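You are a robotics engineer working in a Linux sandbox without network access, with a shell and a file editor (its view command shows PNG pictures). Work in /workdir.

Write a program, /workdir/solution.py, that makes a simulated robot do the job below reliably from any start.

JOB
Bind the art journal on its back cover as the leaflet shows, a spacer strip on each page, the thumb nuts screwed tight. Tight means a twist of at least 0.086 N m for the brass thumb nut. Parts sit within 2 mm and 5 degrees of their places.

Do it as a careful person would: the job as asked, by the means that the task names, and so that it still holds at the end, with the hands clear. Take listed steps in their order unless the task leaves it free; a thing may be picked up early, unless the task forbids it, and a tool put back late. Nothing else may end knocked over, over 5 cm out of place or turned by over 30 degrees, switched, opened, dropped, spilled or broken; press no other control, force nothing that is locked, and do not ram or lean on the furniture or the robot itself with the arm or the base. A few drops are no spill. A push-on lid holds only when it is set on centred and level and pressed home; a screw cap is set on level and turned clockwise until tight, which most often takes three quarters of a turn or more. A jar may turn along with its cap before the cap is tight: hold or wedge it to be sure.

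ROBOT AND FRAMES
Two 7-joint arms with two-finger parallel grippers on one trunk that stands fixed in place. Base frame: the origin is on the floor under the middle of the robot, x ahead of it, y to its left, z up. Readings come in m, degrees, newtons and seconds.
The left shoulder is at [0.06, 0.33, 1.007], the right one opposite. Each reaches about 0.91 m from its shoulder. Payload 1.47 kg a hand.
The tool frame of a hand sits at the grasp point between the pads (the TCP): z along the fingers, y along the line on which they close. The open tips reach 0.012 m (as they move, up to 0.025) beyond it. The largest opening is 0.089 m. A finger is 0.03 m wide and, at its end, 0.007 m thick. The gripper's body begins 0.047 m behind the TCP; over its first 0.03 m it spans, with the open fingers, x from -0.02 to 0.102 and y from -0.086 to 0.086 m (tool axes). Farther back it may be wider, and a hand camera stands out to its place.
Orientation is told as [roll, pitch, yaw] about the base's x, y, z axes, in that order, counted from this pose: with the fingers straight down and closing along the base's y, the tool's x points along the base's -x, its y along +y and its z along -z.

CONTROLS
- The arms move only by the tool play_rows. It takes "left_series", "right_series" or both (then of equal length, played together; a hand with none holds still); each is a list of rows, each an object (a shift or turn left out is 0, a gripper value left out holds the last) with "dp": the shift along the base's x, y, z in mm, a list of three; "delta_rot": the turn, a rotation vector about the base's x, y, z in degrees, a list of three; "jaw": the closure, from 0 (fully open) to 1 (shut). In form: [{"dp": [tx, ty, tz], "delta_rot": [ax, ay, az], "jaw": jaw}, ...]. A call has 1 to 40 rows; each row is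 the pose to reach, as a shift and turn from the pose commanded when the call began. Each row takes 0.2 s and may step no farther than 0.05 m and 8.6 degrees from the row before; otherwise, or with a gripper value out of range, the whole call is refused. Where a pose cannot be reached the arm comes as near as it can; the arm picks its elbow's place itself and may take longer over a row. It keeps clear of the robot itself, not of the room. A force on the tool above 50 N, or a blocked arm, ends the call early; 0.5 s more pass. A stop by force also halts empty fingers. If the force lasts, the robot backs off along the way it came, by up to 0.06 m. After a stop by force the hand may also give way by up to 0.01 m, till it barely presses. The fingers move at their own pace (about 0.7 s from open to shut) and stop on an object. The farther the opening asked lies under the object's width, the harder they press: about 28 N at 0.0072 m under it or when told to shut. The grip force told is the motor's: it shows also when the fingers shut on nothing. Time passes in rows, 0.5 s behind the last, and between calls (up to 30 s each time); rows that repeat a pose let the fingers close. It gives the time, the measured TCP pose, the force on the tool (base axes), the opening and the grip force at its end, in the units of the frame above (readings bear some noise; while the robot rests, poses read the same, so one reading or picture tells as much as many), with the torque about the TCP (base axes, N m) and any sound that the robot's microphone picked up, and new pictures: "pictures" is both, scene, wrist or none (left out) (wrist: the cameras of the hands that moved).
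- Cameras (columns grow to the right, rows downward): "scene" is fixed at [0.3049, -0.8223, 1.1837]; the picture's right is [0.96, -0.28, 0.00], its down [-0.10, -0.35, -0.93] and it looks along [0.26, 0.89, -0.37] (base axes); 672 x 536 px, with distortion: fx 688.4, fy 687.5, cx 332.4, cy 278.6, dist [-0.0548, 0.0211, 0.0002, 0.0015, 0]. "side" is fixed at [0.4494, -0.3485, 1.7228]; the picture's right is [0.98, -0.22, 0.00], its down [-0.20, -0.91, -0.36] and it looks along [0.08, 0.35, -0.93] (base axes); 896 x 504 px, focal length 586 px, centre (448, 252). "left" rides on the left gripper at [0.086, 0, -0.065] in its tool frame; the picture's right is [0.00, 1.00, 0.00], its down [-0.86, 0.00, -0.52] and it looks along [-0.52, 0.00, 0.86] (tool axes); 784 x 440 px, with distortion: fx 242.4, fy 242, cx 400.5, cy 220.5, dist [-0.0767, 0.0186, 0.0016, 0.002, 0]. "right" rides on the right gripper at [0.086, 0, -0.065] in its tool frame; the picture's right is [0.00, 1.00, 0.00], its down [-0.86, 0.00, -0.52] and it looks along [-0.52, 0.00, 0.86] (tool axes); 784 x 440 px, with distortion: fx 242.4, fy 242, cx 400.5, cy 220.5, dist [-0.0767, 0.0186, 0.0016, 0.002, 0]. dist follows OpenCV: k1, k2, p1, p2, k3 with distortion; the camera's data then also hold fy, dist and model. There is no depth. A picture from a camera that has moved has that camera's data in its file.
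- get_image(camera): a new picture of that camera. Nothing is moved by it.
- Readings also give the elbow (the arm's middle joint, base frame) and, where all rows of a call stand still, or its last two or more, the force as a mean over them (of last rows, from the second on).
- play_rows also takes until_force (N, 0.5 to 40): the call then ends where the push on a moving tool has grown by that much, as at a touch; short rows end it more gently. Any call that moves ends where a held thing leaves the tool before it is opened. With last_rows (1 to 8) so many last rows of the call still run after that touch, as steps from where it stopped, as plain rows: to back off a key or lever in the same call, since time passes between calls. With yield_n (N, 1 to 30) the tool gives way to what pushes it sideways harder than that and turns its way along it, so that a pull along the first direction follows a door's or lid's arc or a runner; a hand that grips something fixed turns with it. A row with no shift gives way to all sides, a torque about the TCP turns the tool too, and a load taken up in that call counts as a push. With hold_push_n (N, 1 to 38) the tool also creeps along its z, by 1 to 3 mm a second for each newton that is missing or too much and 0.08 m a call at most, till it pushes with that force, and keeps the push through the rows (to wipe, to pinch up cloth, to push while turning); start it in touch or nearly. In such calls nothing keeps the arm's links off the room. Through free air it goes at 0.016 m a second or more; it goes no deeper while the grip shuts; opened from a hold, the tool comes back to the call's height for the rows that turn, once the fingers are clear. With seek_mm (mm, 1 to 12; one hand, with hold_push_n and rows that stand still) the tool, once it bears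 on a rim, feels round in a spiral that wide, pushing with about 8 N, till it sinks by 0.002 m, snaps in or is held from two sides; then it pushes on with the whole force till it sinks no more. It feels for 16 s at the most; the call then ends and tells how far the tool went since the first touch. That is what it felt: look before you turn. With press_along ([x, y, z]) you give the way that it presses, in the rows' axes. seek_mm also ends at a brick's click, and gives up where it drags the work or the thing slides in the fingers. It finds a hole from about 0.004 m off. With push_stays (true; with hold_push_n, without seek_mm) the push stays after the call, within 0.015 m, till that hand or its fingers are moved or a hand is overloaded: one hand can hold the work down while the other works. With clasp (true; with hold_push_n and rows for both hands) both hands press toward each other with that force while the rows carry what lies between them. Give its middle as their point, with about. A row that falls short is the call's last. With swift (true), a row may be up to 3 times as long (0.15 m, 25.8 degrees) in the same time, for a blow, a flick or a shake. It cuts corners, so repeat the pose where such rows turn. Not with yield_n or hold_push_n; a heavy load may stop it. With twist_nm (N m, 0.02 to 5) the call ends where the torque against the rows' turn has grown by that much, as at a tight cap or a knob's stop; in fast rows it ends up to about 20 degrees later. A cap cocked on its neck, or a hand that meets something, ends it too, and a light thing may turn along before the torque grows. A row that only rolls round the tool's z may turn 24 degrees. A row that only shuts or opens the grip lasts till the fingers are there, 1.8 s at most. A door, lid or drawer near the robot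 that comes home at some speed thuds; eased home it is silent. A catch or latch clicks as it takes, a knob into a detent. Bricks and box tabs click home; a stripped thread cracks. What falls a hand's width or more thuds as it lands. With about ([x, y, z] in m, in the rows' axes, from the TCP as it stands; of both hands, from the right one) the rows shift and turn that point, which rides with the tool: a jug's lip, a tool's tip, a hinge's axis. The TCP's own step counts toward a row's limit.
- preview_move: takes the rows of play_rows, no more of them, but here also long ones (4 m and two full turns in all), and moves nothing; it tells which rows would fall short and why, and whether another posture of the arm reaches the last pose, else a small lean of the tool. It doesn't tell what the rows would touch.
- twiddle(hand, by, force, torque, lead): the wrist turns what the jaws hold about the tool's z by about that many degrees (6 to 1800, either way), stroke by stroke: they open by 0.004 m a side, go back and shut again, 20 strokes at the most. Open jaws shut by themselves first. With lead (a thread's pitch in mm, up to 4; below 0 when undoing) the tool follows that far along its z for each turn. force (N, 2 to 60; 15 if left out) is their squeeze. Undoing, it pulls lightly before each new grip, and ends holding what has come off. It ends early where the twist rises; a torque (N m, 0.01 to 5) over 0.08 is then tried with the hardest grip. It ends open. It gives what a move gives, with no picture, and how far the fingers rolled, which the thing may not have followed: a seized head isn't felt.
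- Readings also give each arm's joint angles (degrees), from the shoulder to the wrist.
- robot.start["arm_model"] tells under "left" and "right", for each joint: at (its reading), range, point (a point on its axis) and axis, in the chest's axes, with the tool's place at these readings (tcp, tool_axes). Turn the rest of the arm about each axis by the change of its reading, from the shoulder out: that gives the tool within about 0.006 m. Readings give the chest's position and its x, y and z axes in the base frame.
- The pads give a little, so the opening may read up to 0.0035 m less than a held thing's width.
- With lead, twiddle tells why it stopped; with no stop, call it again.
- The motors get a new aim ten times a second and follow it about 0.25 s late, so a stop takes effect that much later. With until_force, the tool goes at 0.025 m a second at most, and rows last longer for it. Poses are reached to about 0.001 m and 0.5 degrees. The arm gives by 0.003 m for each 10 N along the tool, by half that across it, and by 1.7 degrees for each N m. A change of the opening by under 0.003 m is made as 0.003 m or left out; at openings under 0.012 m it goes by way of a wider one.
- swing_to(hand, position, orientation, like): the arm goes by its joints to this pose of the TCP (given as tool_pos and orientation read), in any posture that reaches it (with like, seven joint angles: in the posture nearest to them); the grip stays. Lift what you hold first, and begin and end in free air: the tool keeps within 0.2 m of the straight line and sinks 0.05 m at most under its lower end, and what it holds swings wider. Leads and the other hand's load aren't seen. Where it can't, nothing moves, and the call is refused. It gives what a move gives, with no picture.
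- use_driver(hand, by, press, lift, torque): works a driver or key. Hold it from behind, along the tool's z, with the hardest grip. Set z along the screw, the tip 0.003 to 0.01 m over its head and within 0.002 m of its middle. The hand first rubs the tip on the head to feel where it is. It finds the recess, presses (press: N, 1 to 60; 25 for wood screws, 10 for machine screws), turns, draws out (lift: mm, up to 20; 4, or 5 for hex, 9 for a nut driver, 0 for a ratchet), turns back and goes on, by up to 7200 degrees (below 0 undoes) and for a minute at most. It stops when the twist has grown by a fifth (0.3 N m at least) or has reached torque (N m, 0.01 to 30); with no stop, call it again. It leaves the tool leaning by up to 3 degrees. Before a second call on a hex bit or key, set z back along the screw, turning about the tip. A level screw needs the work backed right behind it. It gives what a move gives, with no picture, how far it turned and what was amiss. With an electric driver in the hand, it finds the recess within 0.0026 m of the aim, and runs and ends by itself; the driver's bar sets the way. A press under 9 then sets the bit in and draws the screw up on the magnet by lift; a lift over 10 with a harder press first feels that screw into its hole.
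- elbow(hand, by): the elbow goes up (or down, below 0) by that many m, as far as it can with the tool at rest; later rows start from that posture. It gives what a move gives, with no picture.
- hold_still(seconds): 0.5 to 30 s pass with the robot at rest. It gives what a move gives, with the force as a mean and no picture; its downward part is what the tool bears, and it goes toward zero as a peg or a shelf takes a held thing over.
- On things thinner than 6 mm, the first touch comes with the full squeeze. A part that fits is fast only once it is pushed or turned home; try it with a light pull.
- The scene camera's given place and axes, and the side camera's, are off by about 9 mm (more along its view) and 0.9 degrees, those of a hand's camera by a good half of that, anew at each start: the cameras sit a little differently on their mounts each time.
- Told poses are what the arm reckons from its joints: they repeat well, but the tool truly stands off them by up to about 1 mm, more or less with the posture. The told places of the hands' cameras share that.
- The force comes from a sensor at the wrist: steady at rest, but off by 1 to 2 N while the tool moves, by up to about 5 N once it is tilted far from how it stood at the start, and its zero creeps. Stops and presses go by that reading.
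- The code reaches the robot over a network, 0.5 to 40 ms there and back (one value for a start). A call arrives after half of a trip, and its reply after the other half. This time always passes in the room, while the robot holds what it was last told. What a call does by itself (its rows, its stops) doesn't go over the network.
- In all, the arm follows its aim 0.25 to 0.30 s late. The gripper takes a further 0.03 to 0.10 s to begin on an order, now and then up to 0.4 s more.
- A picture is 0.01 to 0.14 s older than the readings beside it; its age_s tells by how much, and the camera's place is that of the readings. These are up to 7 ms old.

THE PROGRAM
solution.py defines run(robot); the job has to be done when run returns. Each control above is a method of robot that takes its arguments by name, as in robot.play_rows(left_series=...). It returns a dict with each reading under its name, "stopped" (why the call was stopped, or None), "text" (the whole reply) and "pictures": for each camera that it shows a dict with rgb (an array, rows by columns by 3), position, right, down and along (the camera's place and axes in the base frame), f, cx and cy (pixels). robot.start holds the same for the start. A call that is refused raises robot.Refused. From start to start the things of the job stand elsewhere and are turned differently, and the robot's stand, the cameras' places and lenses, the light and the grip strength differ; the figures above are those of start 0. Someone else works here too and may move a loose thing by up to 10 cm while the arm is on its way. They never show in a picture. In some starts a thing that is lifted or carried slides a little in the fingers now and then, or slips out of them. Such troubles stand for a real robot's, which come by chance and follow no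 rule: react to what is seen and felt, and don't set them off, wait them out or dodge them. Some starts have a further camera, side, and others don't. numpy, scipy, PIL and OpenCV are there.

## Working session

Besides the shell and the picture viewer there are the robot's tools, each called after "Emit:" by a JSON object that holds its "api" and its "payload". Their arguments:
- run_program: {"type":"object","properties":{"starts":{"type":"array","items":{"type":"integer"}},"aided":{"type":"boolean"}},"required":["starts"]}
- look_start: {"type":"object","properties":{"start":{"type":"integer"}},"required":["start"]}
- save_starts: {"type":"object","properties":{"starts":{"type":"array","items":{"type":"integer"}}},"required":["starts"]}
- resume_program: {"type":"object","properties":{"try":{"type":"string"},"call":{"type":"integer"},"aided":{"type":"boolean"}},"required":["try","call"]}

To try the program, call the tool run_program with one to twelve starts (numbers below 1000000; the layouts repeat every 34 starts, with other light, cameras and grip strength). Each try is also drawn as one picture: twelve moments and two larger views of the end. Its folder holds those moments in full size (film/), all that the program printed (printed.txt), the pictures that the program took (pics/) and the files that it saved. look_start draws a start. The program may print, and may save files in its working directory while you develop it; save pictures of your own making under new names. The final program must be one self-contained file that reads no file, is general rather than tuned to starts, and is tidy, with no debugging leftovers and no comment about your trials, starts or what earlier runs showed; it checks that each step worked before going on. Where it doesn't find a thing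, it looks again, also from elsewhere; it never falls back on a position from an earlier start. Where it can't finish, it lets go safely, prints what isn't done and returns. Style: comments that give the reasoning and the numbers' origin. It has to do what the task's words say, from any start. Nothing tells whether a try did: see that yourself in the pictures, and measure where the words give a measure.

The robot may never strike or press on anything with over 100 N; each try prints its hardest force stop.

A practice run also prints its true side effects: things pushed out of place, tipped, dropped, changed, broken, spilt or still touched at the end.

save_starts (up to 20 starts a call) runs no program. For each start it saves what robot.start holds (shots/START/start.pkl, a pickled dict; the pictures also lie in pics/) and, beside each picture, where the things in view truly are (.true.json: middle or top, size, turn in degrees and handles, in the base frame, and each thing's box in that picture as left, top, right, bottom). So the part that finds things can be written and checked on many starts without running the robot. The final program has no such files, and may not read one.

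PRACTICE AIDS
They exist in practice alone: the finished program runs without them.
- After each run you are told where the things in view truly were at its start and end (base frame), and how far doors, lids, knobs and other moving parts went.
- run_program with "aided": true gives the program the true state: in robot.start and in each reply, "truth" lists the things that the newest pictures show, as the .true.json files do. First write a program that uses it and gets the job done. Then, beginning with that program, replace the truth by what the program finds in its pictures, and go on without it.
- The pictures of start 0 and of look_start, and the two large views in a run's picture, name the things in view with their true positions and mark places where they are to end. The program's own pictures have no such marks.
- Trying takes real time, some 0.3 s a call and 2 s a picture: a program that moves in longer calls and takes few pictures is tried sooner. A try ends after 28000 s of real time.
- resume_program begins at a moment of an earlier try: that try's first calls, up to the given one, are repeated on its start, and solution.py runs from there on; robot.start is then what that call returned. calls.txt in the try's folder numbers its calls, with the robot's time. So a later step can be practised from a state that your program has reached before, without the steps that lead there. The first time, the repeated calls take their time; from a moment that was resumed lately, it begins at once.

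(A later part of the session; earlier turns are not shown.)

```bash
cd /workdir; grep -n -A14 "SLIDE" runs/018_start56/log.txt | cut -c1-230 | sed -n 1,32p; echo ......; grep -n -A14 "SLIDE" runs/018_start56/log.txt | cut -c1-230 | sed -n 97,175p
```

```text
147:    SLIDE (-24 -1) cpu 31
148-  #114 t192 l n23  (573.3 311.8 836.3) F(-0.4 0.2 -0.1) Tz0.01 w4.5  
149-  #115 t194 l n5  (572.9 312.2 795.9) F(-0.2 0.2 0.0) Tz0.00 w4.5  
150-  #116 t197 l n14 until=3 (573.7 311.9 782.2) F(0.0 0.0 0.8) Tz0.00 w4.5 STOP the force on the tool ch 
151-    left 7.3
152-  #117 t200 l n9 hold_=3 press=[0, 0, -1] until=7 (550.8 311.3 784.2) F(2.3 0.3 5.2) Tz-0.01 w0.0  
153-  #118 t201 l n1  (548.4 311.4 786.1) F(-0.4 0.0 0.1) Tz0.00 w12.0  
154-!! SETBACK the blue page had to be slid clear
155-  #119 t202 l n4  (549.0 311.3 837.8) F(-0.2 0.4 -0.4) Tz0.01 w12.0  
156-  #120 t204 l n1  (546.8 311.7 846.9) F(-0.2 0.2 -0.3) Tz0.00 w88.5  
157-  #122 pic 29 left
158-  #123 t208 l n12  (546.5 312.0 846.6) F(-0.3 -0.1 -0.2) Tz0.01 w88.5  
159-  #125 pic 30 left
160-  #126 t212 l n12  (547.2 311.9 846.9) F(-0.2 0.3 0.0) Tz0.01 w88.5  
161-  #128 pic 31 left
--
171:    SLIDE (-17 -17) cpu 42
172-  #129 t228 l n23  (572.0 323.0 837.6) F(-0.1 0.0 0.0) Tz0.00 w4.0  
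173-  #130 t230 l n5  (571.8 323.9 796.6) F(-0.3 0.0 -0.1) Tz0.00 w4.0  
174-  #131 t233 l n14 until=3 (572.7 323.4 782.9) F(0.0 0.0 0.9) Tz0.01 w4.0 STOP the force on the tool ch 
175-    left 7.3
176-  #132 t236 l n9 hold_=3 press=[0, 0, -1] until=7 (557.4 306.1 785.3) F(0.9 0.4 2.5) Tz0.02 w2.5 STOP the force on the tool ch 
177-  #133 t238 l n1  (556.8 306.6 789.2) F(0.1 0.1 -0.1) Tz0.01 w12.0  
178-!! SETBACK the blue page had to be slid clear
179-  #134 t239 l n4  (557.0 306.6 837.1) F(-0.1 0.3 -0.2) Tz0.00 w12.0  
180-  #135 t240 l n1  (549.6 294.6 847.1) F(-0.1 0.3 -0.2) Tz0.00 w88.7  
181-  #137 pic 32 left
182-  #138 t244 l n12  (549.0 294.5 846.6) F(-0.1 0.0 -0.2) Tz0.01 w88.7  
183-  #140 pic 33 left
184-  #141 t248 l n12  (550.0 294.7 847.0) F(-0.1 -0.1 0.1) Tz0.01 w88.7  
185-  #143 pic 34 left
--
......
441:    SLIDE (-0 -80) cpu 102
442-  #315 t579 l n23  (602.8 76.6 836.6) F(1.0 0.1 0.5) Tz-0.01 w4.7  
443-  #316 t581 l n5  (602.0 76.2 792.1) F(1.0 0.2 0.3) Tz-0.01 w4.7  
444-  #317 t584 l n14 until=3 (602.1 76.3 777.5) F(0.9 0.2 0.8) Tz-0.01 w4.5 STOP the force on the tool ch 
445-    left 6.2
446-  #318 t585 l n27 hold_=3 press=[0, 0, -1] until=7 (602.6 65.4 777.1) F(1.2 0.2 1.7) Tz-0.02 w2.7 STOP the force on the tool ch 
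447-  #319 t586 l n1  (602.1 65.9 781.3) F(-1.2 0.5 0.2) Tz-0.01 w11.5  
448-!! SETBACK the spacer strip had to be slid clear
449-  #320 t588 l n4  (602.9 65.7 837.6) F(0.8 0.1 0.7) Tz-0.01 w11.5  
450-  #321 t591 l n12  (509.6 489.3 1006.8) F(0.8 0.0 0.5) Tz0.00 w88.7  
451-  #322 t592 l n1  (510.5 490.0 1006.8) F(0.8 0.0 0.5) Tz0.00 w88.7  
452-  #323 t595 r n14  (602.1 -3.5 847.5) F(0.5 0.2 0.0) Tz0.00 w88.7  
453-  #325 pic 70 right
454-  #326 t599 r n12  (601.6 -3.8 847.0) F(0.1 0.0 0.0) Tz0.01 w88.7  
455-  #328 pic 71 right
--
467:    SLIDE (-1 -60) cpu 111
468-  #332 t618 r n23  (602.0 70.1 836.5) F(0.4 -0.4 -0.1) Tz0.00 w3.5  
469-  #333 t620 r n5  (601.3 71.3 792.4) F(0.1 -0.2 0.4) Tz0.01 w3.5  
470-  #334 t623 r n15 until=3 (601.4 71.4 776.5) F(0.3 -0.1 0.6) Tz0.00 w3.5 STOP the force on the tool ch 
471-    left 5.2
472-  #335 t624 r n20 hold_=3 press=[0, 0, -1] until=7 (601.5 58.9 776.5) F(0.5 -0.7 1.0) Tz0.00 w3.2 STOP the force on the tool ch 
473-  #336 t625 r n1  (600.9 60.3 780.5) F(0.2 -0.2 -0.3) Tz0.01 w11.5  
474-!! SETBACK the spacer strip had to be slid clear
475-  #337 t626 r n4  (601.0 60.1 837.5) F(0.1 -0.1 -0.3) Tz0.01 w11.5  
476-  #338 t628 r n2  (601.6 12.1 848.0) F(0.1 -0.1 -0.1) Tz0.00 w88.7  
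477-  #340 pic 73 right
478-  #341 t632 r n12  (601.9 10.7 847.4) F(0.1 -0.6 0.1) Tz0.01 w88.7  
479-  #343 pic 74 right
480-  #344 t636 r n12  (600.9 11.7 847.3) F(-0.2 -0.4 0.1) Tz0.01 w88.7  
481-  #346 pic 75 right
--
491:    SLIDE (-8 9) cpu 120
492-  #347 t652 r n23  (601.4 67.6 836.4) F(0.2 0.0 -0.2) Tz0.01 w4.7  
493-  #348 t653 r n5  (601.3 67.6 792.6) F(0.0 0.1 -0.1) Tz0.01 w4.7  
494-  #349 t656 r n15 until=3 (601.1 67.5 776.3) F(0.2 0.0 0.0) Tz0.01 w0.0 STOP the force on the tool ch 
495-    left 4.8
496-  #350 t658 r n5 hold_=3 press=[0, 0, -1] until=7 (599.4 69.6 776.5) F(0.1 0.0 0.5) Tz0.01 w4.0 STOP the force on the tool ch 
497-  #351 t658 r n1  (599.3 69.4 781.0) F(-0.1 0.0 -0.3) Tz0.00 w12.0  
498-!! SETBACK the spacer strip had to be slid clear
499-  #352 t660 r n4  (599.7 69.0 837.1) F(0.3 -0.1 -0.3) Tz0.01 w12.0  
500-  #353 t661 r n1  (593.1 75.8 847.7) F(0.1 -0.1 -0.1) Tz0.01 w88.7  
501-  #355 pic 76 right
502-  #356 t665 r n12  (593.1 74.8 847.7) F(0.2 0.0 -0.3) Tz0.01 w88.7  
503-  #358 pic 77 right
504-  #359 t669 r n12  (592.7 75.3 846.4) F(0.1 -0.2 -0.3) Tz0.01 w88.7  
505-  #361 pic 78 right
--
515:    SLIDE (-9 -8) cpu 130
516-  #362 t684 r n23  (602.4 68.4 836.3) F(0.0 -0.3 -0.1) Tz0.01 w3.2  
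517-  #363 t686 r n5  (602.3 68.7 792.3) F(0.2 0.0 0.0) Tz0.01 w3.2  
518-  #364 t689 r n14 until=3 (602.5 68.8 776.6) F(-0.2 -0.2 0.5) Tz0.01 w3.2 STOP the force on the tool ch 
519-    left 5.3
520-  #365 t691 r n5 hold_=3 press=[0, 0, -1] until=7 (593.9 61.0 775.7) F(1.4 0.9 3.6) Tz0.02 w0.0  
521-  #366 t692 r n1  (593.7 59.8 778.7) F(0.2 0.1 -0.2) Tz0.01 w12.0  
522-!! SETBACK the spacer strip had to be slid clear
523-  #367 t694 r n4  (593.5 60.1 836.6) F(0.3 0.1 0.0) Tz0.01 w12.0  
524-  #368 t696 r n1  (593.0 58.7 845.8) F(0.2 0.0 0.1) Tz0.01 w88.7  
525-  #370 pic 79 right
526-  #371 t700 r n12  (593.1 58.9 846.3) F(0.4 -0.1 0.3) Tz0.01 w88.7  
527-  #373 pic 80 right
528-  #374 t704 r n12  (592.9 59.6 846.8) F(-0.1 0.0 0.0) Tz0.01 w88.7  
529-  #376 pic 81 right
--
539:    SLIDE (-1 -80) cpu 139
540-  #377 t719 r n23  (600.2 64.8 836.1) F(0.3 0.1 0.1) Tz0.01 w3.2  
541-  #378 t721 r n5  (600.4 64.8 791.7) F(-0.1 -0.3 0.1) Tz0.01 w3.5  
542-  #379 t724 r n14 until=3 (600.6 65.0 776.4) F(0.2 0.0 1.6) Tz0.01 w3.2 STOP the force on the tool ch 
543-    left 5.3
544-  #380 t730 r n27 hold_=3 press=[0, 0, -1] until=7 (600.1 -15.7 776.1) F(0.6 1.5 3.3) Tz0.02 w0.0  
545-  #381 t732 r n1  (600.6 -15.5 779.9) F(0.3 0.1 -0.4) Tz0.01 w12.0  
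546-!! SETBACK the spacer strip had to be slid clear
547-  #382 t733 r n4  (599.9 -15.6 836.5) F(0.3 0.1 -0.2) Tz0.01 w12.0  
548-  #383 t734 r n1  (600.1 -14.5 846.8) F(0.1 0.2 -0.1) Tz0.01 w88.7  
549-  #385 pic 82 right
550-  #386 t738 r n12  (600.7 -14.9 846.5) F(0.0 0.4 -0.3) Tz0.01 w88.7  
551-  #388 pic 83 right
552-  #389 t742 r n12  (600.2 -14.3 846.5) F(0.2 -0.1 -0.1) Tz0.02 w88.7  
553-  #391 pic 84 right
```

```bash
cd /workdir; python3 tools/ev.py 018s50; python3 tools/ev.py 018s45; python3 tools/ev.py 018s36; python3 tools/ev.py 018s51
```

```text
1 blue p :  L0
    DROP-84,236 [p19 -84 237 z55 t-0,12 T49-66 t12] - SLIDE(1,60) [p22 -84 238 z54 t-0,-11 T49-66 t12] - SLIDE(-12,-0) [p25 -84 238 z54 t0,-12 T49-66 t12] - SLIDE(-17,17) [p28 -86 238 z55 t-0,-12 T49-66 t13] - SLIDE(-17,-17) [p31 -94 225 z57 t0,1 T57-62 t0] L0
    DROP-30,236 [p38 -30 236 z63 t-0,1 T62-68 t0] L0
    DROP-5,0 [p45 -6 0 z74 t-0,31 T59-93 t32] - SLIDE(-80,0) [p48 -5 -0 z74 t0,-31 TERR3 59-93 t32] - SLIDE(-56,57) [p51 -6 3 z74 t0,-31 TERR3 59-93 t32] - SLIDE(-57,-56) [p54 -12 -11 z61 t0,-0 T60-65 t0] L0 LAID L0 SLIP; [p63 -94 237 z56 t0,-15 T49-69 t15] L0 NOGRIP; [p68 -84 237 z54 t-0,-11 T49-65 t11] - SLIDE(0,80) [p71 -84 240 z55 t-1,-10 T49-66 t11] - SLIDE(-24,-1) [p74 -89 240 z55 t-0,-12 T49-67 t12] L0 LAID L0
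2 spacer :  L4
    DROP-46,43 [p88 -47 43 z49 t-0,-0 T49-52 t0] L0 LAID L4
    DROP-30,20 [p97 -46 19 z49 t-0,0 T49-52 t180] - SLIDE(-1,60) [p100 -42 36 z49 t-1,0 T49-52 t180] L20 LAID L4
3 TIME UP :  R8
    DROP-16,-30 [p116 -17 -30 z67 t0,1 T65-71 t0] R20 LAID L0 OTHERWISE; L0
1 blue p :  L20
    DROP-16,20 [p19 -16 21 z60 t0,1 T60-65 t0] L0p-4 LAID L24
    DROP-80,236 [p28 -80 237 z54 t0,-10 T49-65 t11] - SLIDE(-1,60) [p31 -81 241 z58 t2,1 T56-65 t2] - L0 NOGRIP; [p36 -76 243 z54 t-1,-9 T49-65 t9] - SLIDE(39,46) [p39 -71 245 z54 t0,9 T49-64 t10] - SLIDE(-45,40) [p42 -77 256 z54 t-0,-12 T49-65 t12] - SLIDE(24,32) [p45 -78 256 z54 t0,-11 T49-65 t12] - SLIDE(-47,37) [p48 -102 278 z56 t11,-1 T43-73 t11] L4 LAID L24
2 spacer :  L40
    DROP-46,10 [p62 -47 11 z50 t-0,0 T49-52 t0] - SLIDE(1,-80) [p65 -48 8 z51 t1,-0 T49-52 t0] - SLIDE(-8,-9) [p68 -49 4 z51 t0,0 T49-52 t0] - SLIDE(1,-60) [p71 -48 -18 z50 t-0,0 T49-52 t0] - SLIDE(1,-80) [p74 -52 -49 z50 t-0,-0 T49-52 t0] - SLIDE(2,-60) [p77 -52 -55 z50 t-0,-0 T49-52 t0] - SLIDE(-1,24) [p80 -50 -48 z50 t-0,-0 T49-52 t0] - R12 LAID L40
3 yellow :  R36
    DROP-16,-30 [p96 -16 -30 z67 t0,1 T65-71 t0] R32 LAID L24 OTHERWISE; L24 sk
4 TIME UP :  L40
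    DROP-46,10 [p111 -46 12 z49 t-0,0 T49-52 t0] - SLIDE(-9,8)
1 washer :  L0
    DROP-61,-147 [p19 -33 -202 z62 t0,0 TERR59 49-52 t0] R0 NOGRIP; [p26 -58 -148 z51 t0,-0 T49-52 t0] R0
    DROP-24,-99 [p31 -31 -202 z62 t0,0 TERR98 57-60 t0] R0
    DROP-94,-190 [p38 -23 -98 z51 t0,0 T49-52 t0] R0
    DROP5,-59 [p45 6 -58 z62 t0,0 T60-63 t0] R0
2 thumb  :  R-12
    DROP20,-42 [p57 52 2 z50 t0,0 T49-61 t0] R-8
    DROP48,-94 [p64 49 -93 z50 t-0,0 T49-61 t0] R0
    DROP58,-117 [p71 60 -116 z51 t0,-0 T49-61 t0] R0 the right arm was stopped: it fell short; the right arm was stopped: it fell short; [p78 -19 -128 z50 t-0,0 T49-61 t0] R0
3 XX was :  R4 NOTTHERE; [p89 -91 -192 z62 t-0,0 TERR75 56-63 t12] L0 NOTTHERE; [p95 -91 -192 z63 t-0,-0 TERR75 56-63 t12] L0 NOTTHERE; [p99 -91 -192 z62 t-13,-0 TERR75 56-63 t12] R-12 NOGRIP; [p104 -104 -265 z60 t-0,0 T56-63 t11] R4 NOGRIP; [p111 -89 -192 z60 t-0,-0 TERR72 47-70 t90] L0 NOTTHERE; [p117 -89 -191 z60 t-0,-0 TERR73 47-70 t90] L0 NOTTHERE; [p122 -89 -191 z60 t-0,-0 TERR73 47-70 t90] L0 NOTTHERE;
1 XX was :  R0
    DROP3,-63 [p19 2 -65 z59 t-1,56 T49-68 t68] R4 LAID R0
    DROP3,-66 [p28 3 -70 z49 t0,-0 T49-52 t180] - SLIDE(28,-29) [p31 3 -70 z50 t-0,0 T49-52 t180] - SLIDE(-0,-40) [p34 -34 -200 z61 t0,0 TERR95 57-60 t0] R0
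    DROP-91,-187 [p41 -90 -188 z61 t-14,-1 TERR77 56-63 t12] R-8 NOGRIP; [p46 -88 -186 z58 t-0,0 TERR76 47-70 t87] R0 NOGRIP; [p53 -86 -188 z53 t0,0 TERR75 47-70 t116] R0
    DROP-40,-118 [p58 -42 -118 z57 t1,24 TERR66 49-52 t180] R0 MET; [p63 -42 -118 z57 t2,23 TERR66 49-52 t180] R0 MET; [p68 -42 -118 z57 t1,23 TERR66 49-52 t180] R0 MET; [p73 -42 -117 z57 t2,24 TERR66 49-52 t180] - SLIDE(4,-4) [p76 -42 -119 z57 t2,22 TERR67 49-52 t180] R0 MET; [p81 -42 -119 z57 t3,22 TERR67 49-52 t180] R0 MET; [p86 -42 -119 z57 t2,22 TERR67 49-52 t180] R0 MET; [p91 -42 -119 z57 t3,22 TERR67 49-52 t180] - SLIDE(-0,-24)
```

```bash
cd /workdir; cat tools/slips.py; python3 tools/slips.py; cat src/vision.py
```

```text
import pickle,glob,sys,numpy as np
for d in sorted(glob.glob('/workdir/runs/0*/rec.pkl')):
    if len(sys.argv)>1 and not any(a in d for a in sys.argv[1:]): continue
    R=pickle.load(open(d,'rb'));g={};out=[];n=0;gf=[]
    for i,(name,kw,r) in enumerate(R):
        if name!='play_rows': continue
        h='left' if 'left_series' in kw else 'right';rows=kw[h+'_series'];j=rows[0].get('jaw')
        p=np.array(r[h+'_tool_pos']);w=r[h+'_gripper_width']
        if j==1 and w>.01: g[h]=(r['time'],p,w);n+=1;gf.append(r[h+'_gripper_force'])
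        elif j is not None: g.pop(h,None)
        if r['stopped'] and 'left the tool' in r['stopped'] and h in g:
            out.append('   #%d w%.0f dt %.0f d(%s) rows %d %s %s'%(i,g[h][2]*1000,r['time']-g[h][0],' '.join('%.0f'%x for x in (p-g[h][1])*1000),len(rows),r['stopped'][:18],[k for k in kw if 'series' not in k]));g.pop(h)
    print(d.split('/')[3],'grips',n,'force %.1f'%np.median(gf) if gf else '');[print(o) for o in out]
009_start0 grips 8 force 27.8
   #346 w55 dt 1 d(-1 1 21) rows 5 stopped in row 3 ( []
009_start22 grips 3 force 21.1
009_start5 grips 1 force 23.8
   #53 w55 dt 4 d(106 -236 60) rows 7 stopped in row 7 ( []
010_start0 grips 1 force 27.1
010_start1 grips 1 force 28.1
010_start22 grips 1 force 21.6
011_start13 grips 8 force 27.9
011_start14 grips 8 force 27.9
011_start2 grips 8 force 28.0
011_start3 grips 8 force 27.8
011_start39 grips 8 force 28.1
011_start4 grips 8 force 20.9
011_start48 grips 8 force 25.9
011_start5 grips 8 force 23.9
011_start6 grips 8 force 23.0
   #128 w19 dt 4 d(103 257 59) rows 8 stopped in row 8 ( []
011_start7 grips 8 force 27.8
012_start0 grips 11 force 27.8
012_start1 grips 11 force 27.7
012_start19 grips 0 
012_start22 grips 2 force 21.0
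012_start5 grips 36 force 23.9
012_start6 grips 1 force 22.8
013_start0 grips 0 
013_start19 grips 0 
013_start5 grips 0 
014_start11 grips 14 force 27.9
   #338 w19 dt 4 d(53 118 64) rows 8 stopped in row 4 ( []
014_start17 grips 41 force 27.8
014_start19 grips 0 
014_start22 grips 5 force 21.0
014_start23 grips 6 force 27.1
014_start5 grips 1 force 23.8
   #55 w55 dt 4 d(106 -236 64) rows 7 stopped in row 7 ( []
014_start6 grips 36 force 22.9
014_start8 grips 13 force 27.9
   #161 w55 dt 4 d(-42 -163 63) rows 7 stopped in row 5 ( []
   #412 w55 dt 155 d(-1 -0 64) rows 7 stopped in row 7 ( []
   #483 w55 dt 4 d(83 -192 62) rows 7 stopped in row 6 ( []
015_start11 grips 7 force 27.6
   #1254 w15 dt 283 d(12 4 21) rows 40 stopped in row 38  ['until_force']
015_start17 grips 3 force 28.2
015_start22 grips 6 force 20.6
   #195 w55 dt 443 d(107 -236 62) rows 1 stopped in row 1 ( []
   #215 w52 dt 3 d(-68 152 52) rows 7 stopped in row 5 ( []
   #237 w51 dt 1 d(-1 1 52) rows 5 stopped in row 5 ( []
015_start5 grips 3 force 23.7
   #133 w55 dt 274 d(108 -237 11) rows 2 stopped in row 2 ( ['hold_push_n', 'seek_mm', 'press_along']
015_start6 grips 7 force 23.0
   #119 w55 dt 228 d(105 -234 25) rows 3 stopped in row 3 ( ['until_force']
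015_start8 grips 5 force 27.9
016_start11 grips 38 force 27.8
   #952 w18 dt 2 d(1 -0 64) rows 5 stopped in row 5 ( []
016_start16 grips 28 force 21.9
   #187 w55 dt 8 d(-89 336 20) rows 4 stopped in row 4 ( []
   #956 w18 dt 2 d(0 0 69) rows 5 stopped in row 5 ( []
016_start2 grips 44 force 27.9
   #738 w58 dt 4 d(91 -21 62) rows 18 stopped in row 7 ( []
   #916 w18 dt 3 d(19 50 63) rows 12 stopped in row 5 ( []
016_start22 grips 17 force 20.8
016_start5 grips 28 force 23.7
   #789 w18 dt 2 d(0 -1 63) rows 5 stopped in row 5 ( []
016_start7 grips 48 force 28.0
018_start36 grips 10 force 27.9
018_start39 grips 0 
018_start45 grips 4 force 27.9
018_start50 grips 5 force 28.0
018_start51 grips 5 force 27.8
018_start56 grips 1 force 27.9
def plan_view(views, tints, plane, half, cell):
    """Lay the views over one another on a plane. For each tint: +1 where it shows, -1 where not, 0 unseen."""
    xs, ys = (np.arange(-int(h / cell), int(h / cell) + 1) * cell for h in half)
    points = apply(plane, np.dstack([*np.meshgrid(xs, ys), np.zeros((len(ys), len(xs)))]))
    total, weights = np.zeros((len(tints), len(ys), len(xs)), np.float32), 1e-9
    for view in views:
        pixels, sight = view.project(points), view.origin - points
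        shown = np.array([view.sample(view.likeness(tint), pixels) for tint in tints])
        # A view counts by the pixels that it spends on a cell.
        weight = ~np.isnan(shown[0]) * view.focal[0] ** 2 * abs(sight @ plane[:3, 2]) / np.linalg.norm(sight, axis=2) ** 3
        total += (2 * np.nan_to_num(shown) - 1) * weight
        weights = weights + weight
    return (total / weights).astype(np.float32), points


def stencil(kind, degrees, cell):
    """Weights that sum to +1/2 over a part's outline and to -1/2 over a band around it."""
    band = max(0.004, 2 * cell)
    gap = kind.thick / 4   # seen at a slant, a thick part covers more than its footprint
    steps = int((np.hypot(kind.length, kind.width) / 2 + 2 * band) / cell)
    x, y = np.meshgrid(*[np.arange(-steps, steps + 1) * cell] * 2)
    if kind.round:
        outside = np.hypot(x, y) - kind.width / 2
    else:
        c, s = np.cos(np.radians(degrees)), np.sin(np.radians(degrees))
        outside = np.maximum(abs(c * x + s * y) - kind.length / 2, abs(c * y - s * x) - kind.width / 2)
    inner, near, far = (ramp(outside, limit + cell / 2, limit - cell / 2) for limit in (0, gap, gap + band))
    around = far - near
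    return (inner / inner.sum() - around / around.sum()).astype(np.float32) / 2


def search(views, kind, centre, half, swing=90, cell=0.001, count=1):
    """The best places for a part in the plane of pose `centre`, within `half` (m, along its x and y)
    and `swing` degrees of it, as (score, pose), the best first. An empty board scores 0, a perfect match 1."""
    to_top = shift(0, 0, kind.thick * (0.5 if kind is NUT else 1.0))
    margin = np.hypot(kind.length, kind.width) / 2 + 0.005
    (shown,), points = plan_view(views, [kind.tint], centre @ to_top, np.add(half, margin), cell)
    angles = [0.0] if kind.round else np.arange(-swing, swing + 1, 3.0)
    best, angle = np.full(shown.shape, -1.0), np.zeros(shown.shape)
    for degrees in angles:
        score = cv2.filter2D(shown, -1, stencil(kind, degrees, cell), borderType=cv2.BORDER_CONSTANT)
        angle[score > best] = degrees
        best = np.maximum(best, score)
    local = apply(invert(centre), points)
    best[(abs(local[..., :2]) > np.add(half, cell)).any(axis=2)] = -1.0
    found = []
    for _ in range(count):
        spot = np.unravel_index(np.argmax(best), best.shape)
        pose = centre @ shift(*local[spot][:2], 0) @ turn(Z, angle[spot])
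        found.append((best[spot], pose))
        apart = abs(apply(invert(pose), points)[..., :2])
        best[(apart < 0.9 * np.array([kind.length, kind.width])).all(axis=2)] = -1.0
    return found


def edges_of(kind, pose, view):
    """Points on the edges that a part shows to this view (in the part's frame), the edges' outward
    normals in the picture, and on which of the part's four sides each point lies."""
    corners = corners_of(kind.length, kind.width, kind.thick, kind.round)
    if kind is WASHER:
        corners = np.vstack([circle(kind.width / 2 - inset, z) for inset, z in
                             ((CHAMFER, 0), (0, CHAMFER), (0, kind.thick - CHAMFER), (CHAMFER, kind.thick))])
    local = (apply(pose, corners) - view.origin) @ view.axes
    hull = corners[cv2.convexHull((1000 * local[:, :2] / local[:, 2:]).astype(np.float32), returnPoints=False)[:, 0]]
    loops = [hull, circle(HOLE / 2, kind.thick, 24)] if kind is WASHER else [hull]
    segments = [ends for loop in loops for ends in zip(loop, np.roll(loop, -1, axis=0))]
    points, ahead = [], []
    for a, b in segments:
        length = np.linalg.norm(b - a)
        steps = max(30 if length > 0.014 else 1, round(length / 0.0015))   # a strip's short ends must count too
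        points += [a + (b - a) * (i + 0.5) / steps for i in range(steps)]
        ahead += [(b - a) / length * 1e-4] * steps
    points = np.array(points)
    along = unit(view.project(apply(pose, points + ahead)) - view.project(apply(pose, points)))
    sides = np.round(azimuth(points / (kind.length, kind.width, 1)) / 90) % 4
    return points, np.c_[along[:, 1], -along[:, 0]], sides


def sharpness(inner, outer):
    """The step in colour across an edge, as a share of the brightness there."""
    return np.linalg.norm(outer - inner, axis=-1) / ((inner + outer).mean(axis=-1) / 2 + 30)


def best_on_edges(views, kind, poses, handicaps):
    """Of these neighbouring poses, the one whose edges lie on the sharpest steps of colour, side by side."""
    scores = []
    for view in views:
        points, normals, sides = edges_of(kind, poses[np.argmin(handicaps)], view)
        pixels = view.project(placed(poses, points))
        sharp = np.nan_to_num(sharpness(*(view.sample(view.colour, pixels + k * normals) for k in (-0.7, 0.7))), nan=0.02)
        scores += [(sharp / (sharp + 0.12))[:, sides == side].mean(axis=1) for side in np.unique(sides)]
    return poses[np.argmax(np.mean(scores, axis=0) - handicaps)]


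def edge_offsets(view, kind, pixels, normals, window):
    """How far out along each normal the part's edge lies (pixels), and how clear it is (0 to 1; NaN unseen).

    The edge is the steepest change of colour, preferring one where the part's own hue ends.
    """
    steps = np.arange(-window - 3, window + 3.01, 0.5)
    line = pixels[:, None] + normals[:, None] * steps[:, None]
    colour, alike = view.sample(view.colour, line), view.sample(view.likeness(kind.tint), line)
    seen = ~np.isnan(alike[:, abs(steps) <= 1.5]).any(axis=1)
    span = len(steps) - 12

    def at(values, k):
        return values[:, 6 + k:6 + k + span]

    slope = np.nan_to_num(np.linalg.norm(at(colour, 1) - at(colour, -1), axis=2))
    slope /= np.nan_to_num(colour).mean(axis=(1, 2))[:, None] + 30
    ends = np.clip(sum(np.nan_to_num(at(alike, -k) - at(alike, k)) for k in (3, 4, 5, 6)) / 4, 0, 1)
    peak = (slope >= np.roll(slope, 1, axis=1)) & (slope > np.roll(slope, -1, axis=1))
    peak[:, [0, -1]] = False
    score = peak * slope / (slope + 0.08) * (0.25 + ends) * np.exp(-0.5 * (steps[6:-6] / (1.2 * window)) ** 2)
    rows, best = np.arange(len(pixels)), score.argmax(axis=1).clip(1, span - 2)
    before, top, after = (slope[rows, best + k] for k in (-1, 0, 1))
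    offset = steps[6 + best] + 0.25 * np.clip((after - before) / np.maximum(2 * top - before - after, 1e-6), -1, 1)
    clear = peak[rows, best] * ramp(top, 0.02, 0.06) * (0.6 + 0.4 * ramp(ends[rows, best], 0.1, 0.5))
    return offset, np.where(seen, clear, np.nan)


Fit = namedtuple("Fit", "pose support seen doubt bias")


def fit_outline(views, kind, pose, slack, windows=(7, 5, 3, 2, 1.5)):
    """Lay a part's outline on its edges in the views. `slack` is how far the pose may be off:
    along its own x, y, z (m) and about them (degrees). A seventh unknown takes up the fraction of a
    pixel by which blur moves all edges outward or inward."""
    def moved(x):
        return pose @ shift(x[:3]) @ turn(x[3:6])

    slack = np.r_[slack, 0.15]
    x, nudges = np.zeros(7), np.diag([1e-4] * 3 + [0.1] * 3 + [0])[:6]
    for window in windows:
        slopes, offsets, clear, sides = [], [], [], []
        for view in views:
            points, normals, side = edges_of(kind, moved(x), view)
            pixels = view.project(apply(moved(x), points))
            offset, weight = edge_offsets(view, kind, pixels + x[6] * normals, normals, window)
            slopes.append(np.transpose([((view.project(apply(moved(x + n), points)) - pixels) * normals).sum(1) / n.max()
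                                        for n in nudges] + [np.ones(len(points))]))
            offsets.append(offset)
            clear.append(weight)
            sides.append(side)
        slopes, offsets, clear, sides = map(np.concatenate, (slopes, offsets, clear, sides))
        step = np.zeros(7)
        for width in np.linspace(1.0, 0.4, 6) * window:
            # Neighbouring points share their errors, so each counts as good to 1.5 pixels only.
            weight = np.nan_to_num(clear) / (1 + ((offsets - slopes @ step) / width) ** 2) ** 2 / 1.5 ** 2
            normal = slopes.T @ (slopes * weight[:, None]) + np.diag(slack ** -2.0)
            step = np.linalg.solve(normal, slopes.T @ (weight * offsets) - x / slack ** 2)
        x = x + step
    agree = clear * (abs(offsets - slopes @ step) < 0.8)
    seen = [agree[(sides == side) & ~np.isnan(agree)] for side in range(4)]
    support = np.array([a.mean() if len(a) >= 5 else np.nan for a in seen])
    return Fit(moved(x), support, np.mean(~np.isnan(agree)), np.sqrt(np.diag(np.linalg.inv(normal)))[:6], x[6])


def spine_side(views, kind, pose):
    """The pose or its half turn, whichever has the holes (on the back cover: the posts) where they show."""
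    def evidence(pose):
        if kind is BACK:
            shafts = np.array([(x, kind.spine, z) for x in POSTS for z in np.linspace(0.008, POST_TOP, 15)])
            return mean_seen([view.share(NUT.tint, apply(pose, shafts)) for view in views])
        return mean_seen([np.median(sharpness(*(view.sample(view.colour, view.project(apply(pose, ring))[None]) for ring in rings)))
                          for view in views for x in POSTS
                          for rings in [[circle(r * HOLE, kind.thick, 16) + (x, kind.spine, 0) for r in (0.25, 0.75)]]])

    other = pose @ turn(Z, 180)
    return other if kind.spine and evidence(other) > evidence(pose) + 0.2 else pose


def is_sure(fit):
    """Three sides of a part at least show an edge where the fitted outline runs."""
    return np.sum(fit.support > 0.45) >= min(3, np.isfinite(fit.support).sum()) >= 2


def see_held(view, grip, pose):
    """Where a part is between the pads. They fix it crosswise, but it may slide and tip between them."""
    kind, pivot = grip.kind, shift(grip.offset, 0, 0)
    grid = np.array(list(product(np.arange(-0.012, 0.0121, 0.0005), [0] if kind.round else np.arange(-8, 8.1),
                                 np.arange(-0.006, 0.0061, 0.001))))
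    poses = np.array([pose @ pivot @ shift(x, 0, z) @ turn(Y, tip) @ invert(pivot) for x, tip, z in grid])
    # One view can hardly tell along from down for a small part; of the two, down is the likelier slide.
    pose = best_on_edges([view], kind, poses, 0.04 * np.linalg.norm(grid / (0.004, 8, 0.008), axis=1))
    return fit_outline([view], kind, pose, (0.0007, 0.0005, 0.001, 1, 1, 1), (2.5, 2, 1.5))


def see_stacked(views, kind, pose, slack):
    """Where a sheet lies on the book, if within 3 mm sideways and `slack` in height of the pose."""
    aside = np.arange(-0.003, 0.0031, 0.0005)
    grid = np.array(list(product(aside, aside, np.linspace(-slack, slack, 5), (-1, 0, 1))))
    poses = np.array([pose @ shift(x, y, z) @ turn(Z, yaw) for x, y, z, yaw in grid])
    pose = best_on_edges(views, kind, poses, 0.02 * np.linalg.norm(grid / (0.003, 0.003, slack, 2), axis=1))
    return fit_outline(views, kind, pose, (0.001, 0.001, slack / 2, 0.7, 0.3, 1), (2.5, 2, 1.5))


def shows(views, kind, fit):
    """Whether the part is there: its edges where they were fitted, and its tint within them."""
    inside = apply(fit.pose, outline(kind, -0.003))
    return is_sure(fit) and mean_seen([view.share(kind.tint, inside) for view in views]) > 0.3


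def see_near(views, kind, pose):
    """The part, if it lies about where this pose says; else None."""
    place = search(views, kind, pose, (max(kind.length / 4, 0.008), 0.008), swing=9)[0][1]
    fits = [fit_outline(views, kind, guess, (0.003, 0.003, 0.002, 0.7, 0.7, 2)) for guess in (pose, place)]
    fits = [fit for fit in fits if shows(views, kind, fit)]
    return max(fits, key=lambda fit: np.nanmean(fit.support)).pose if fits else None


def outline(kind, grown, count=48):
    """Points round a part at half its height, on an outline grown by so much."""
    if kind.round:
        return circle(kind.width / 2 + grown, kind.thick / 2, count)
    square = circle(1, 0, count) / abs(circle(1, 0, count)).max(axis=1, keepdims=True)
    return square * (kind.length / 2 + grown, kind.width / 2 + grown, 0) + kind.thick / 2 * Z


def lean_to_fit(views, kind, pose):
    """From a level guess, shift and tilt a part until its tint shows within its outline and not round it.
    Each round draws poses round the best tenth of the last. Returns the score, as of search(), and the pose."""
    grown = np.array([-0.005, -0.0025, -0.0007, 0.0018, 0.003, 0.005])
    points, weights = np.vstack([outline(kind, by) for by in grown]), np.repeat(-np.sign(grown), 48) / (48 * len(grown))
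    random = np.random.default_rng(0)
    mean, spread = np.zeros(6), np.diag([0.007, 0.007, 0.007, 20, 15, 6]) ** 2
    for _ in range(14):
        drawn = random.multivariate_normal(mean, spread, 300)
        poses = np.array([pose @ shift(x[:3]) @ turn(x[3:] * (1, 1, not kind.round)) for x in drawn])
        shown = [2 * view.sample(view.likeness(kind.tint), view.project(placed(poses, points))) - 1 for view in views]
        scores = np.nan_to_num(shown).mean(axis=0) @ weights
        best = drawn[np.argsort(scores)[-30:]]
        mean, spread = best.mean(axis=0), 0.8 * np.cov(best.T) + 0.3 * spread
    return scores.max(), poses[scores.argmax()]


def see_astray(views, kind, around):
    """A part that was dropped or moved, within 12 cm of the level pose `around` at the height of the
    rests: it may lie on the table, on other parts or against the posts. None if it does not show."""
    hits = [hit for z in np.arange(-REST - BOARD, POST_TOP, BOARD)
            for hit in search(views, kind, around @ shift(0, 0, z), (0.12, 0.12), cell=0.002, count=2)]
    hits = [hit if kind is NUT else lean_to_fit(views, kind, hit[1]) for hit in sorted(hits, key=lambda hit: -hit[0])[:5]]
    for score, pose in sorted(hits, key=lambda hit: -hit[0]):
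        fit = fit_outline(views, kind, pose, (0.003, 0.003, 0.003, 4, 4, 2), (5, 3, 2, 1.5))
        # Across a narrow part a tilt hardly shows, so it is taken to lie flat unless that fits clearly worse.
        tips = 0.1 if kind.round else 4
        flat = level(fit.pose) if kind.round else unrolled(fit.pose)
        flat = fit_outline(views, kind, flat, (0.002, 0.002, 0.002, 0.1, tips, 2), (3, 2, 1.5))
        if kind.width < 0.02 and np.nanmean(flat.support) > np.nanmean(fit.support) - 0.12:
            fit = flat
        if score > 0.25 and is_sure(fit):
            return fit.pose
    return None
```

```bash
cd /workdir; cat tools/pics.py | head -30; ls runs/018_start56/pics | head -30; python3 tools/pics.py 018s56:14,15,69,70 -c 200,60,600,330 -s 2 -k 2
```

```text
"""pics.py RUN:N RUN:N ... [-c x0,y0,x1,y1] [-s scale] [-k cols]  -> view/m.png ; N = 'pic N' of the log"""
import sys,glob,os,cv2,numpy as np
a=sys.argv[1:];o={'-c':'200,40,600,380','-s':'1.2','-k':'2'};items=[]
while a:
    x=a.pop(0)
    if x in o: o[x]=a.pop(0)
    else: items.append(x)
x0,y0,x1,y1=map(int,o['-c'].split(','));ims=[]
for it in items:
    r,ns=it.split(':');d=glob.glob(f'/workdir/runs/{r.replace("s","_start")}')[0]
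    F=[f for f in sorted(glob.glob(d+'/pics/*.png'),key=lambda f:int(os.path.basename(f).split('_')[0])) if not os.path.basename(f).startswith('000_')]
    for n in ns.split(','):
        im=cv2.imread(F[int(n)-1])[y0:y1,x0:x1];im=(255*(im/255.)**.75).astype(np.uint8)
        im=cv2.resize(im,None,fx=float(o['-s']),fy=float(o['-s']),interpolation=cv2.INTER_CUBIC);cv2.putText(im,f'{r}:{n}',(3,12),0,.45,(255,255,255));ims.append(im)
k=int(o['-k']);ims+=[ims[0]*0]*(-len(ims)%k)
cv2.imwrite('/workdir/view/m.png',np.vstack([np.hstack(ims[i:i+k]) for i in range(0,len(ims),k)]))
000_left.json
000_left.png
000_right.json
000_right.png
000_scene.json
000_scene.png
000_side.json
000_side.png
006_right.json
006_right.png
009_right.json
009_right.png
013_right.json
013_right.png
016_right.json
016_right.png
020_right.json
020_right.png
024_right.json
024_right.png
029_left.json
029_left.png
033_left.json
033_left.png
036_left.json
036_left.png
040_left.json
040_left.png
043_left.json
043_left.png
```

View /workdir/view/m.png

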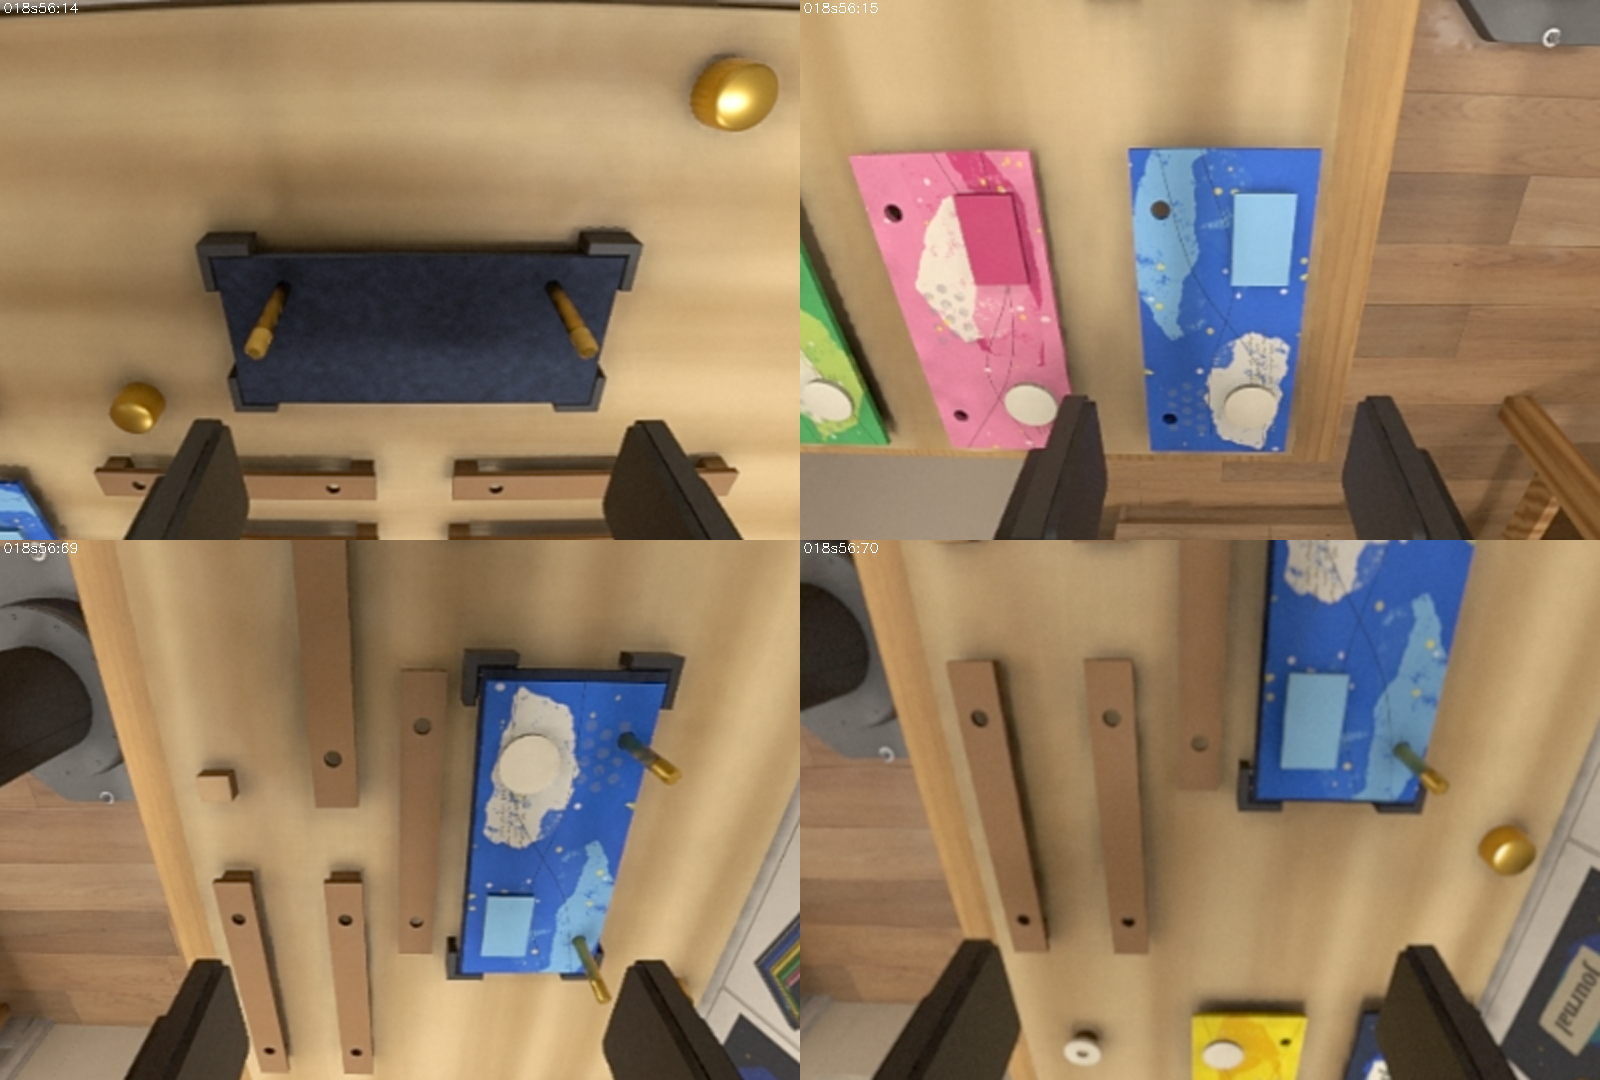

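```bash
cd /workdir; python3 tools/pics.py 018s39:18,19,29,30,34,35 -c 200,60,600,330 -s 1.3 -k 3; grep -n "ASTRAY\|SETBACK\|^==" runs/016_start2/log.txt | tail -n 60 | cut -c1-170 | grep -n -i -A12 "washer" | head -50
```

```text
21:1116:== washer (541.4 -180.9 756.9) yaw -90.4 tip (0.0 0.0) left roll 0 pitch 0 off 0 h0 facing 0 cpu 213 wall 1563
22-1137:!! SETBACK the left arm was stopped: dropped
23:1155:    ASTRAY washer (613.2 -91.3 748.8) yaw -0.1 tip (-0.0 -0.0) TRUE (613 -90) z (749 752) yaw -89.0 tilt 0
24:1156:== washer (613.2 -91.3 748.8) yaw -0.1 tip (-0.0 -0.0) right roll 8 pitch 0 off 0 h25 facing 120 cpu 220 wall 1621
25:1203:== washer (541.4 -241.1 757.0) yaw -90.4 tip (0.0 0.0) right roll 4 pitch 0 off 0 h7 facing -180 cpu 222 wall 1697
26-1227:!! SETBACK the right arm was stopped: dropped
27:1243:    ASTRAY washer (654.7 -77.2 752.3) yaw 0.0 tip (-0.0 0.0) TRUE (614 -69) z (749 756) yaw -114.0 tilt 10
28:1244:== washer (654.7 -77.2 752.3) yaw 0.0 tip (-0.0 0.0) right roll 4 pitch 0 off 0 h7 facing 90 cpu 229 wall 1757
29:1267:!! SETBACK the washer was not gripped
30:1282:    ASTRAY washer (613.5 -70.3 750.9) yaw 0.1 tip (-0.0 -0.0) TRUE (614 -69) z (749 756) yaw -114.0 tilt 10
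31:1283:== washer (613.5 -70.3 750.9) yaw 0.1 tip (-0.0 -0.0) right roll 16 pitch 0 off 0 h28 facing 165 cpu 236 wall 1825
32-1300:!! SETBACK the right arm was stopped: stopped in row 5 (right hand): the held thing left the tool; the commanded pose is now the measured one
33:1316:    ASTRAY washer (658.1 -77.2 752.6) yaw 0.0 tip (0.0 0.0) TRUE (667 -17) z (780 783) yaw -120.0 tilt 1
34:1317:== washer (658.1 -77.2 752.6) yaw 0.0 tip (0.0 0.0) right roll 4 pitch 0 off 0 h7 facing 45 cpu 243 wall 1876
35:1340:!! SETBACK the washer was not gripped
36:1355:    ASTRAY washer (661.1 -79.1 752.5) yaw -0.0 tip (0.0 0.0) TRUE (667 -17) z (780 783) yaw -120.0 tilt 1
37:1356:== washer (661.1 -79.1 752.5) yaw -0.0 tip (0.0 0.0) right roll 4 pitch 0 off 0 h7 facing 135 cpu 250 wall 1931
38:1372:!! SETBACK the washer was not gripped
39:1387:    ASTRAY washer (660.3 -79.6 752.3) yaw -0.0 tip (0.0 0.0) TRUE (667 -17) z (780 783) yaw -120.0 tilt 1
40:1388:== washer (660.3 -79.6 752.3) yaw -0.0 tip (0.0 0.0) right roll 4 pitch 0 off 0 h7 facing 0 cpu 257 wall 1978
41:1404:!! SETBACK the washer was not gripped
42:1419:    ASTRAY washer (660.6 -82.1 752.6) yaw -0.0 tip (0.0 0.0) TRUE (667 -17) z (780 783) yaw -120.0 tilt 1
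43:1420:== washer (660.6 -82.1 752.6) yaw -0.0 tip (0.0 0.0) right roll 4 pitch 0 off 0 h7 facing -45 cpu 263 wall 2024
44:1436:!! SETBACK the washer was not gripped
45-1438:== thumb nut (799.3 -252.5 739.9) yaw -90.4 tip (0.0 0.0) right roll -12 pitch 0 off 0 h19 facing -30 cpu 264 wall 2052
46-1455:!! SETBACK the right arm was stopped: dropped
47-1466:    ASTRAY thumb nut (598.3 -252.0 748.9) yaw 0.1 tip (-0.0 0.0) TRUE (599 -251) z (749 761) yaw -149.0 tilt 0
48-1467:== thumb nut (598.3 -252.0 748.9) yaw 0.1 tip (-0.0 0.0) right roll 0 pitch 0 off 0 h5 facing 30 cpu 265 wall 2089
49-1490:!! SETBACK the right arm was stopped: dropped
50-1501:    ASTRAY thumb nut (626.2 -155.6 748.8) yaw -0.1 tip (0.0 0.0) TRUE (626 -154) z (749 761) yaw -111.0 tilt 0
51-1502:== thumb nut (626.2 -155.6 748.8) yaw -0.1 tip (0.0 0.0) right roll 0 pitch 0 off 0 h0 facing 90 cpu 268 wall 2131
52-1525:!! SETBACK the thumb nut was not gripped
53-1535:    ASTRAY thumb nut (529.5 -163.8 748.9) yaw -0.0 tip (-0.0 -0.0) TRUE (530 -162) z (749 761) yaw -109.0 tilt 0
54-1536:== thumb nut (529.5 -163.8 748.9) yaw -0.0 tip (-0.0 -0.0) right roll 0 pitch 0 off 0 h9 facing 120 cpu 271 wall 2185
55-1562:== thumb nut (686.2 139.0 749.5) yaw -90.4 tip (0.0 0.0) left roll 0 pitch 0 off 0 h0 facing 0 cpu 272 wall 2235
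56-1588:!! SETBACK the left arm was stopped: dropped
```

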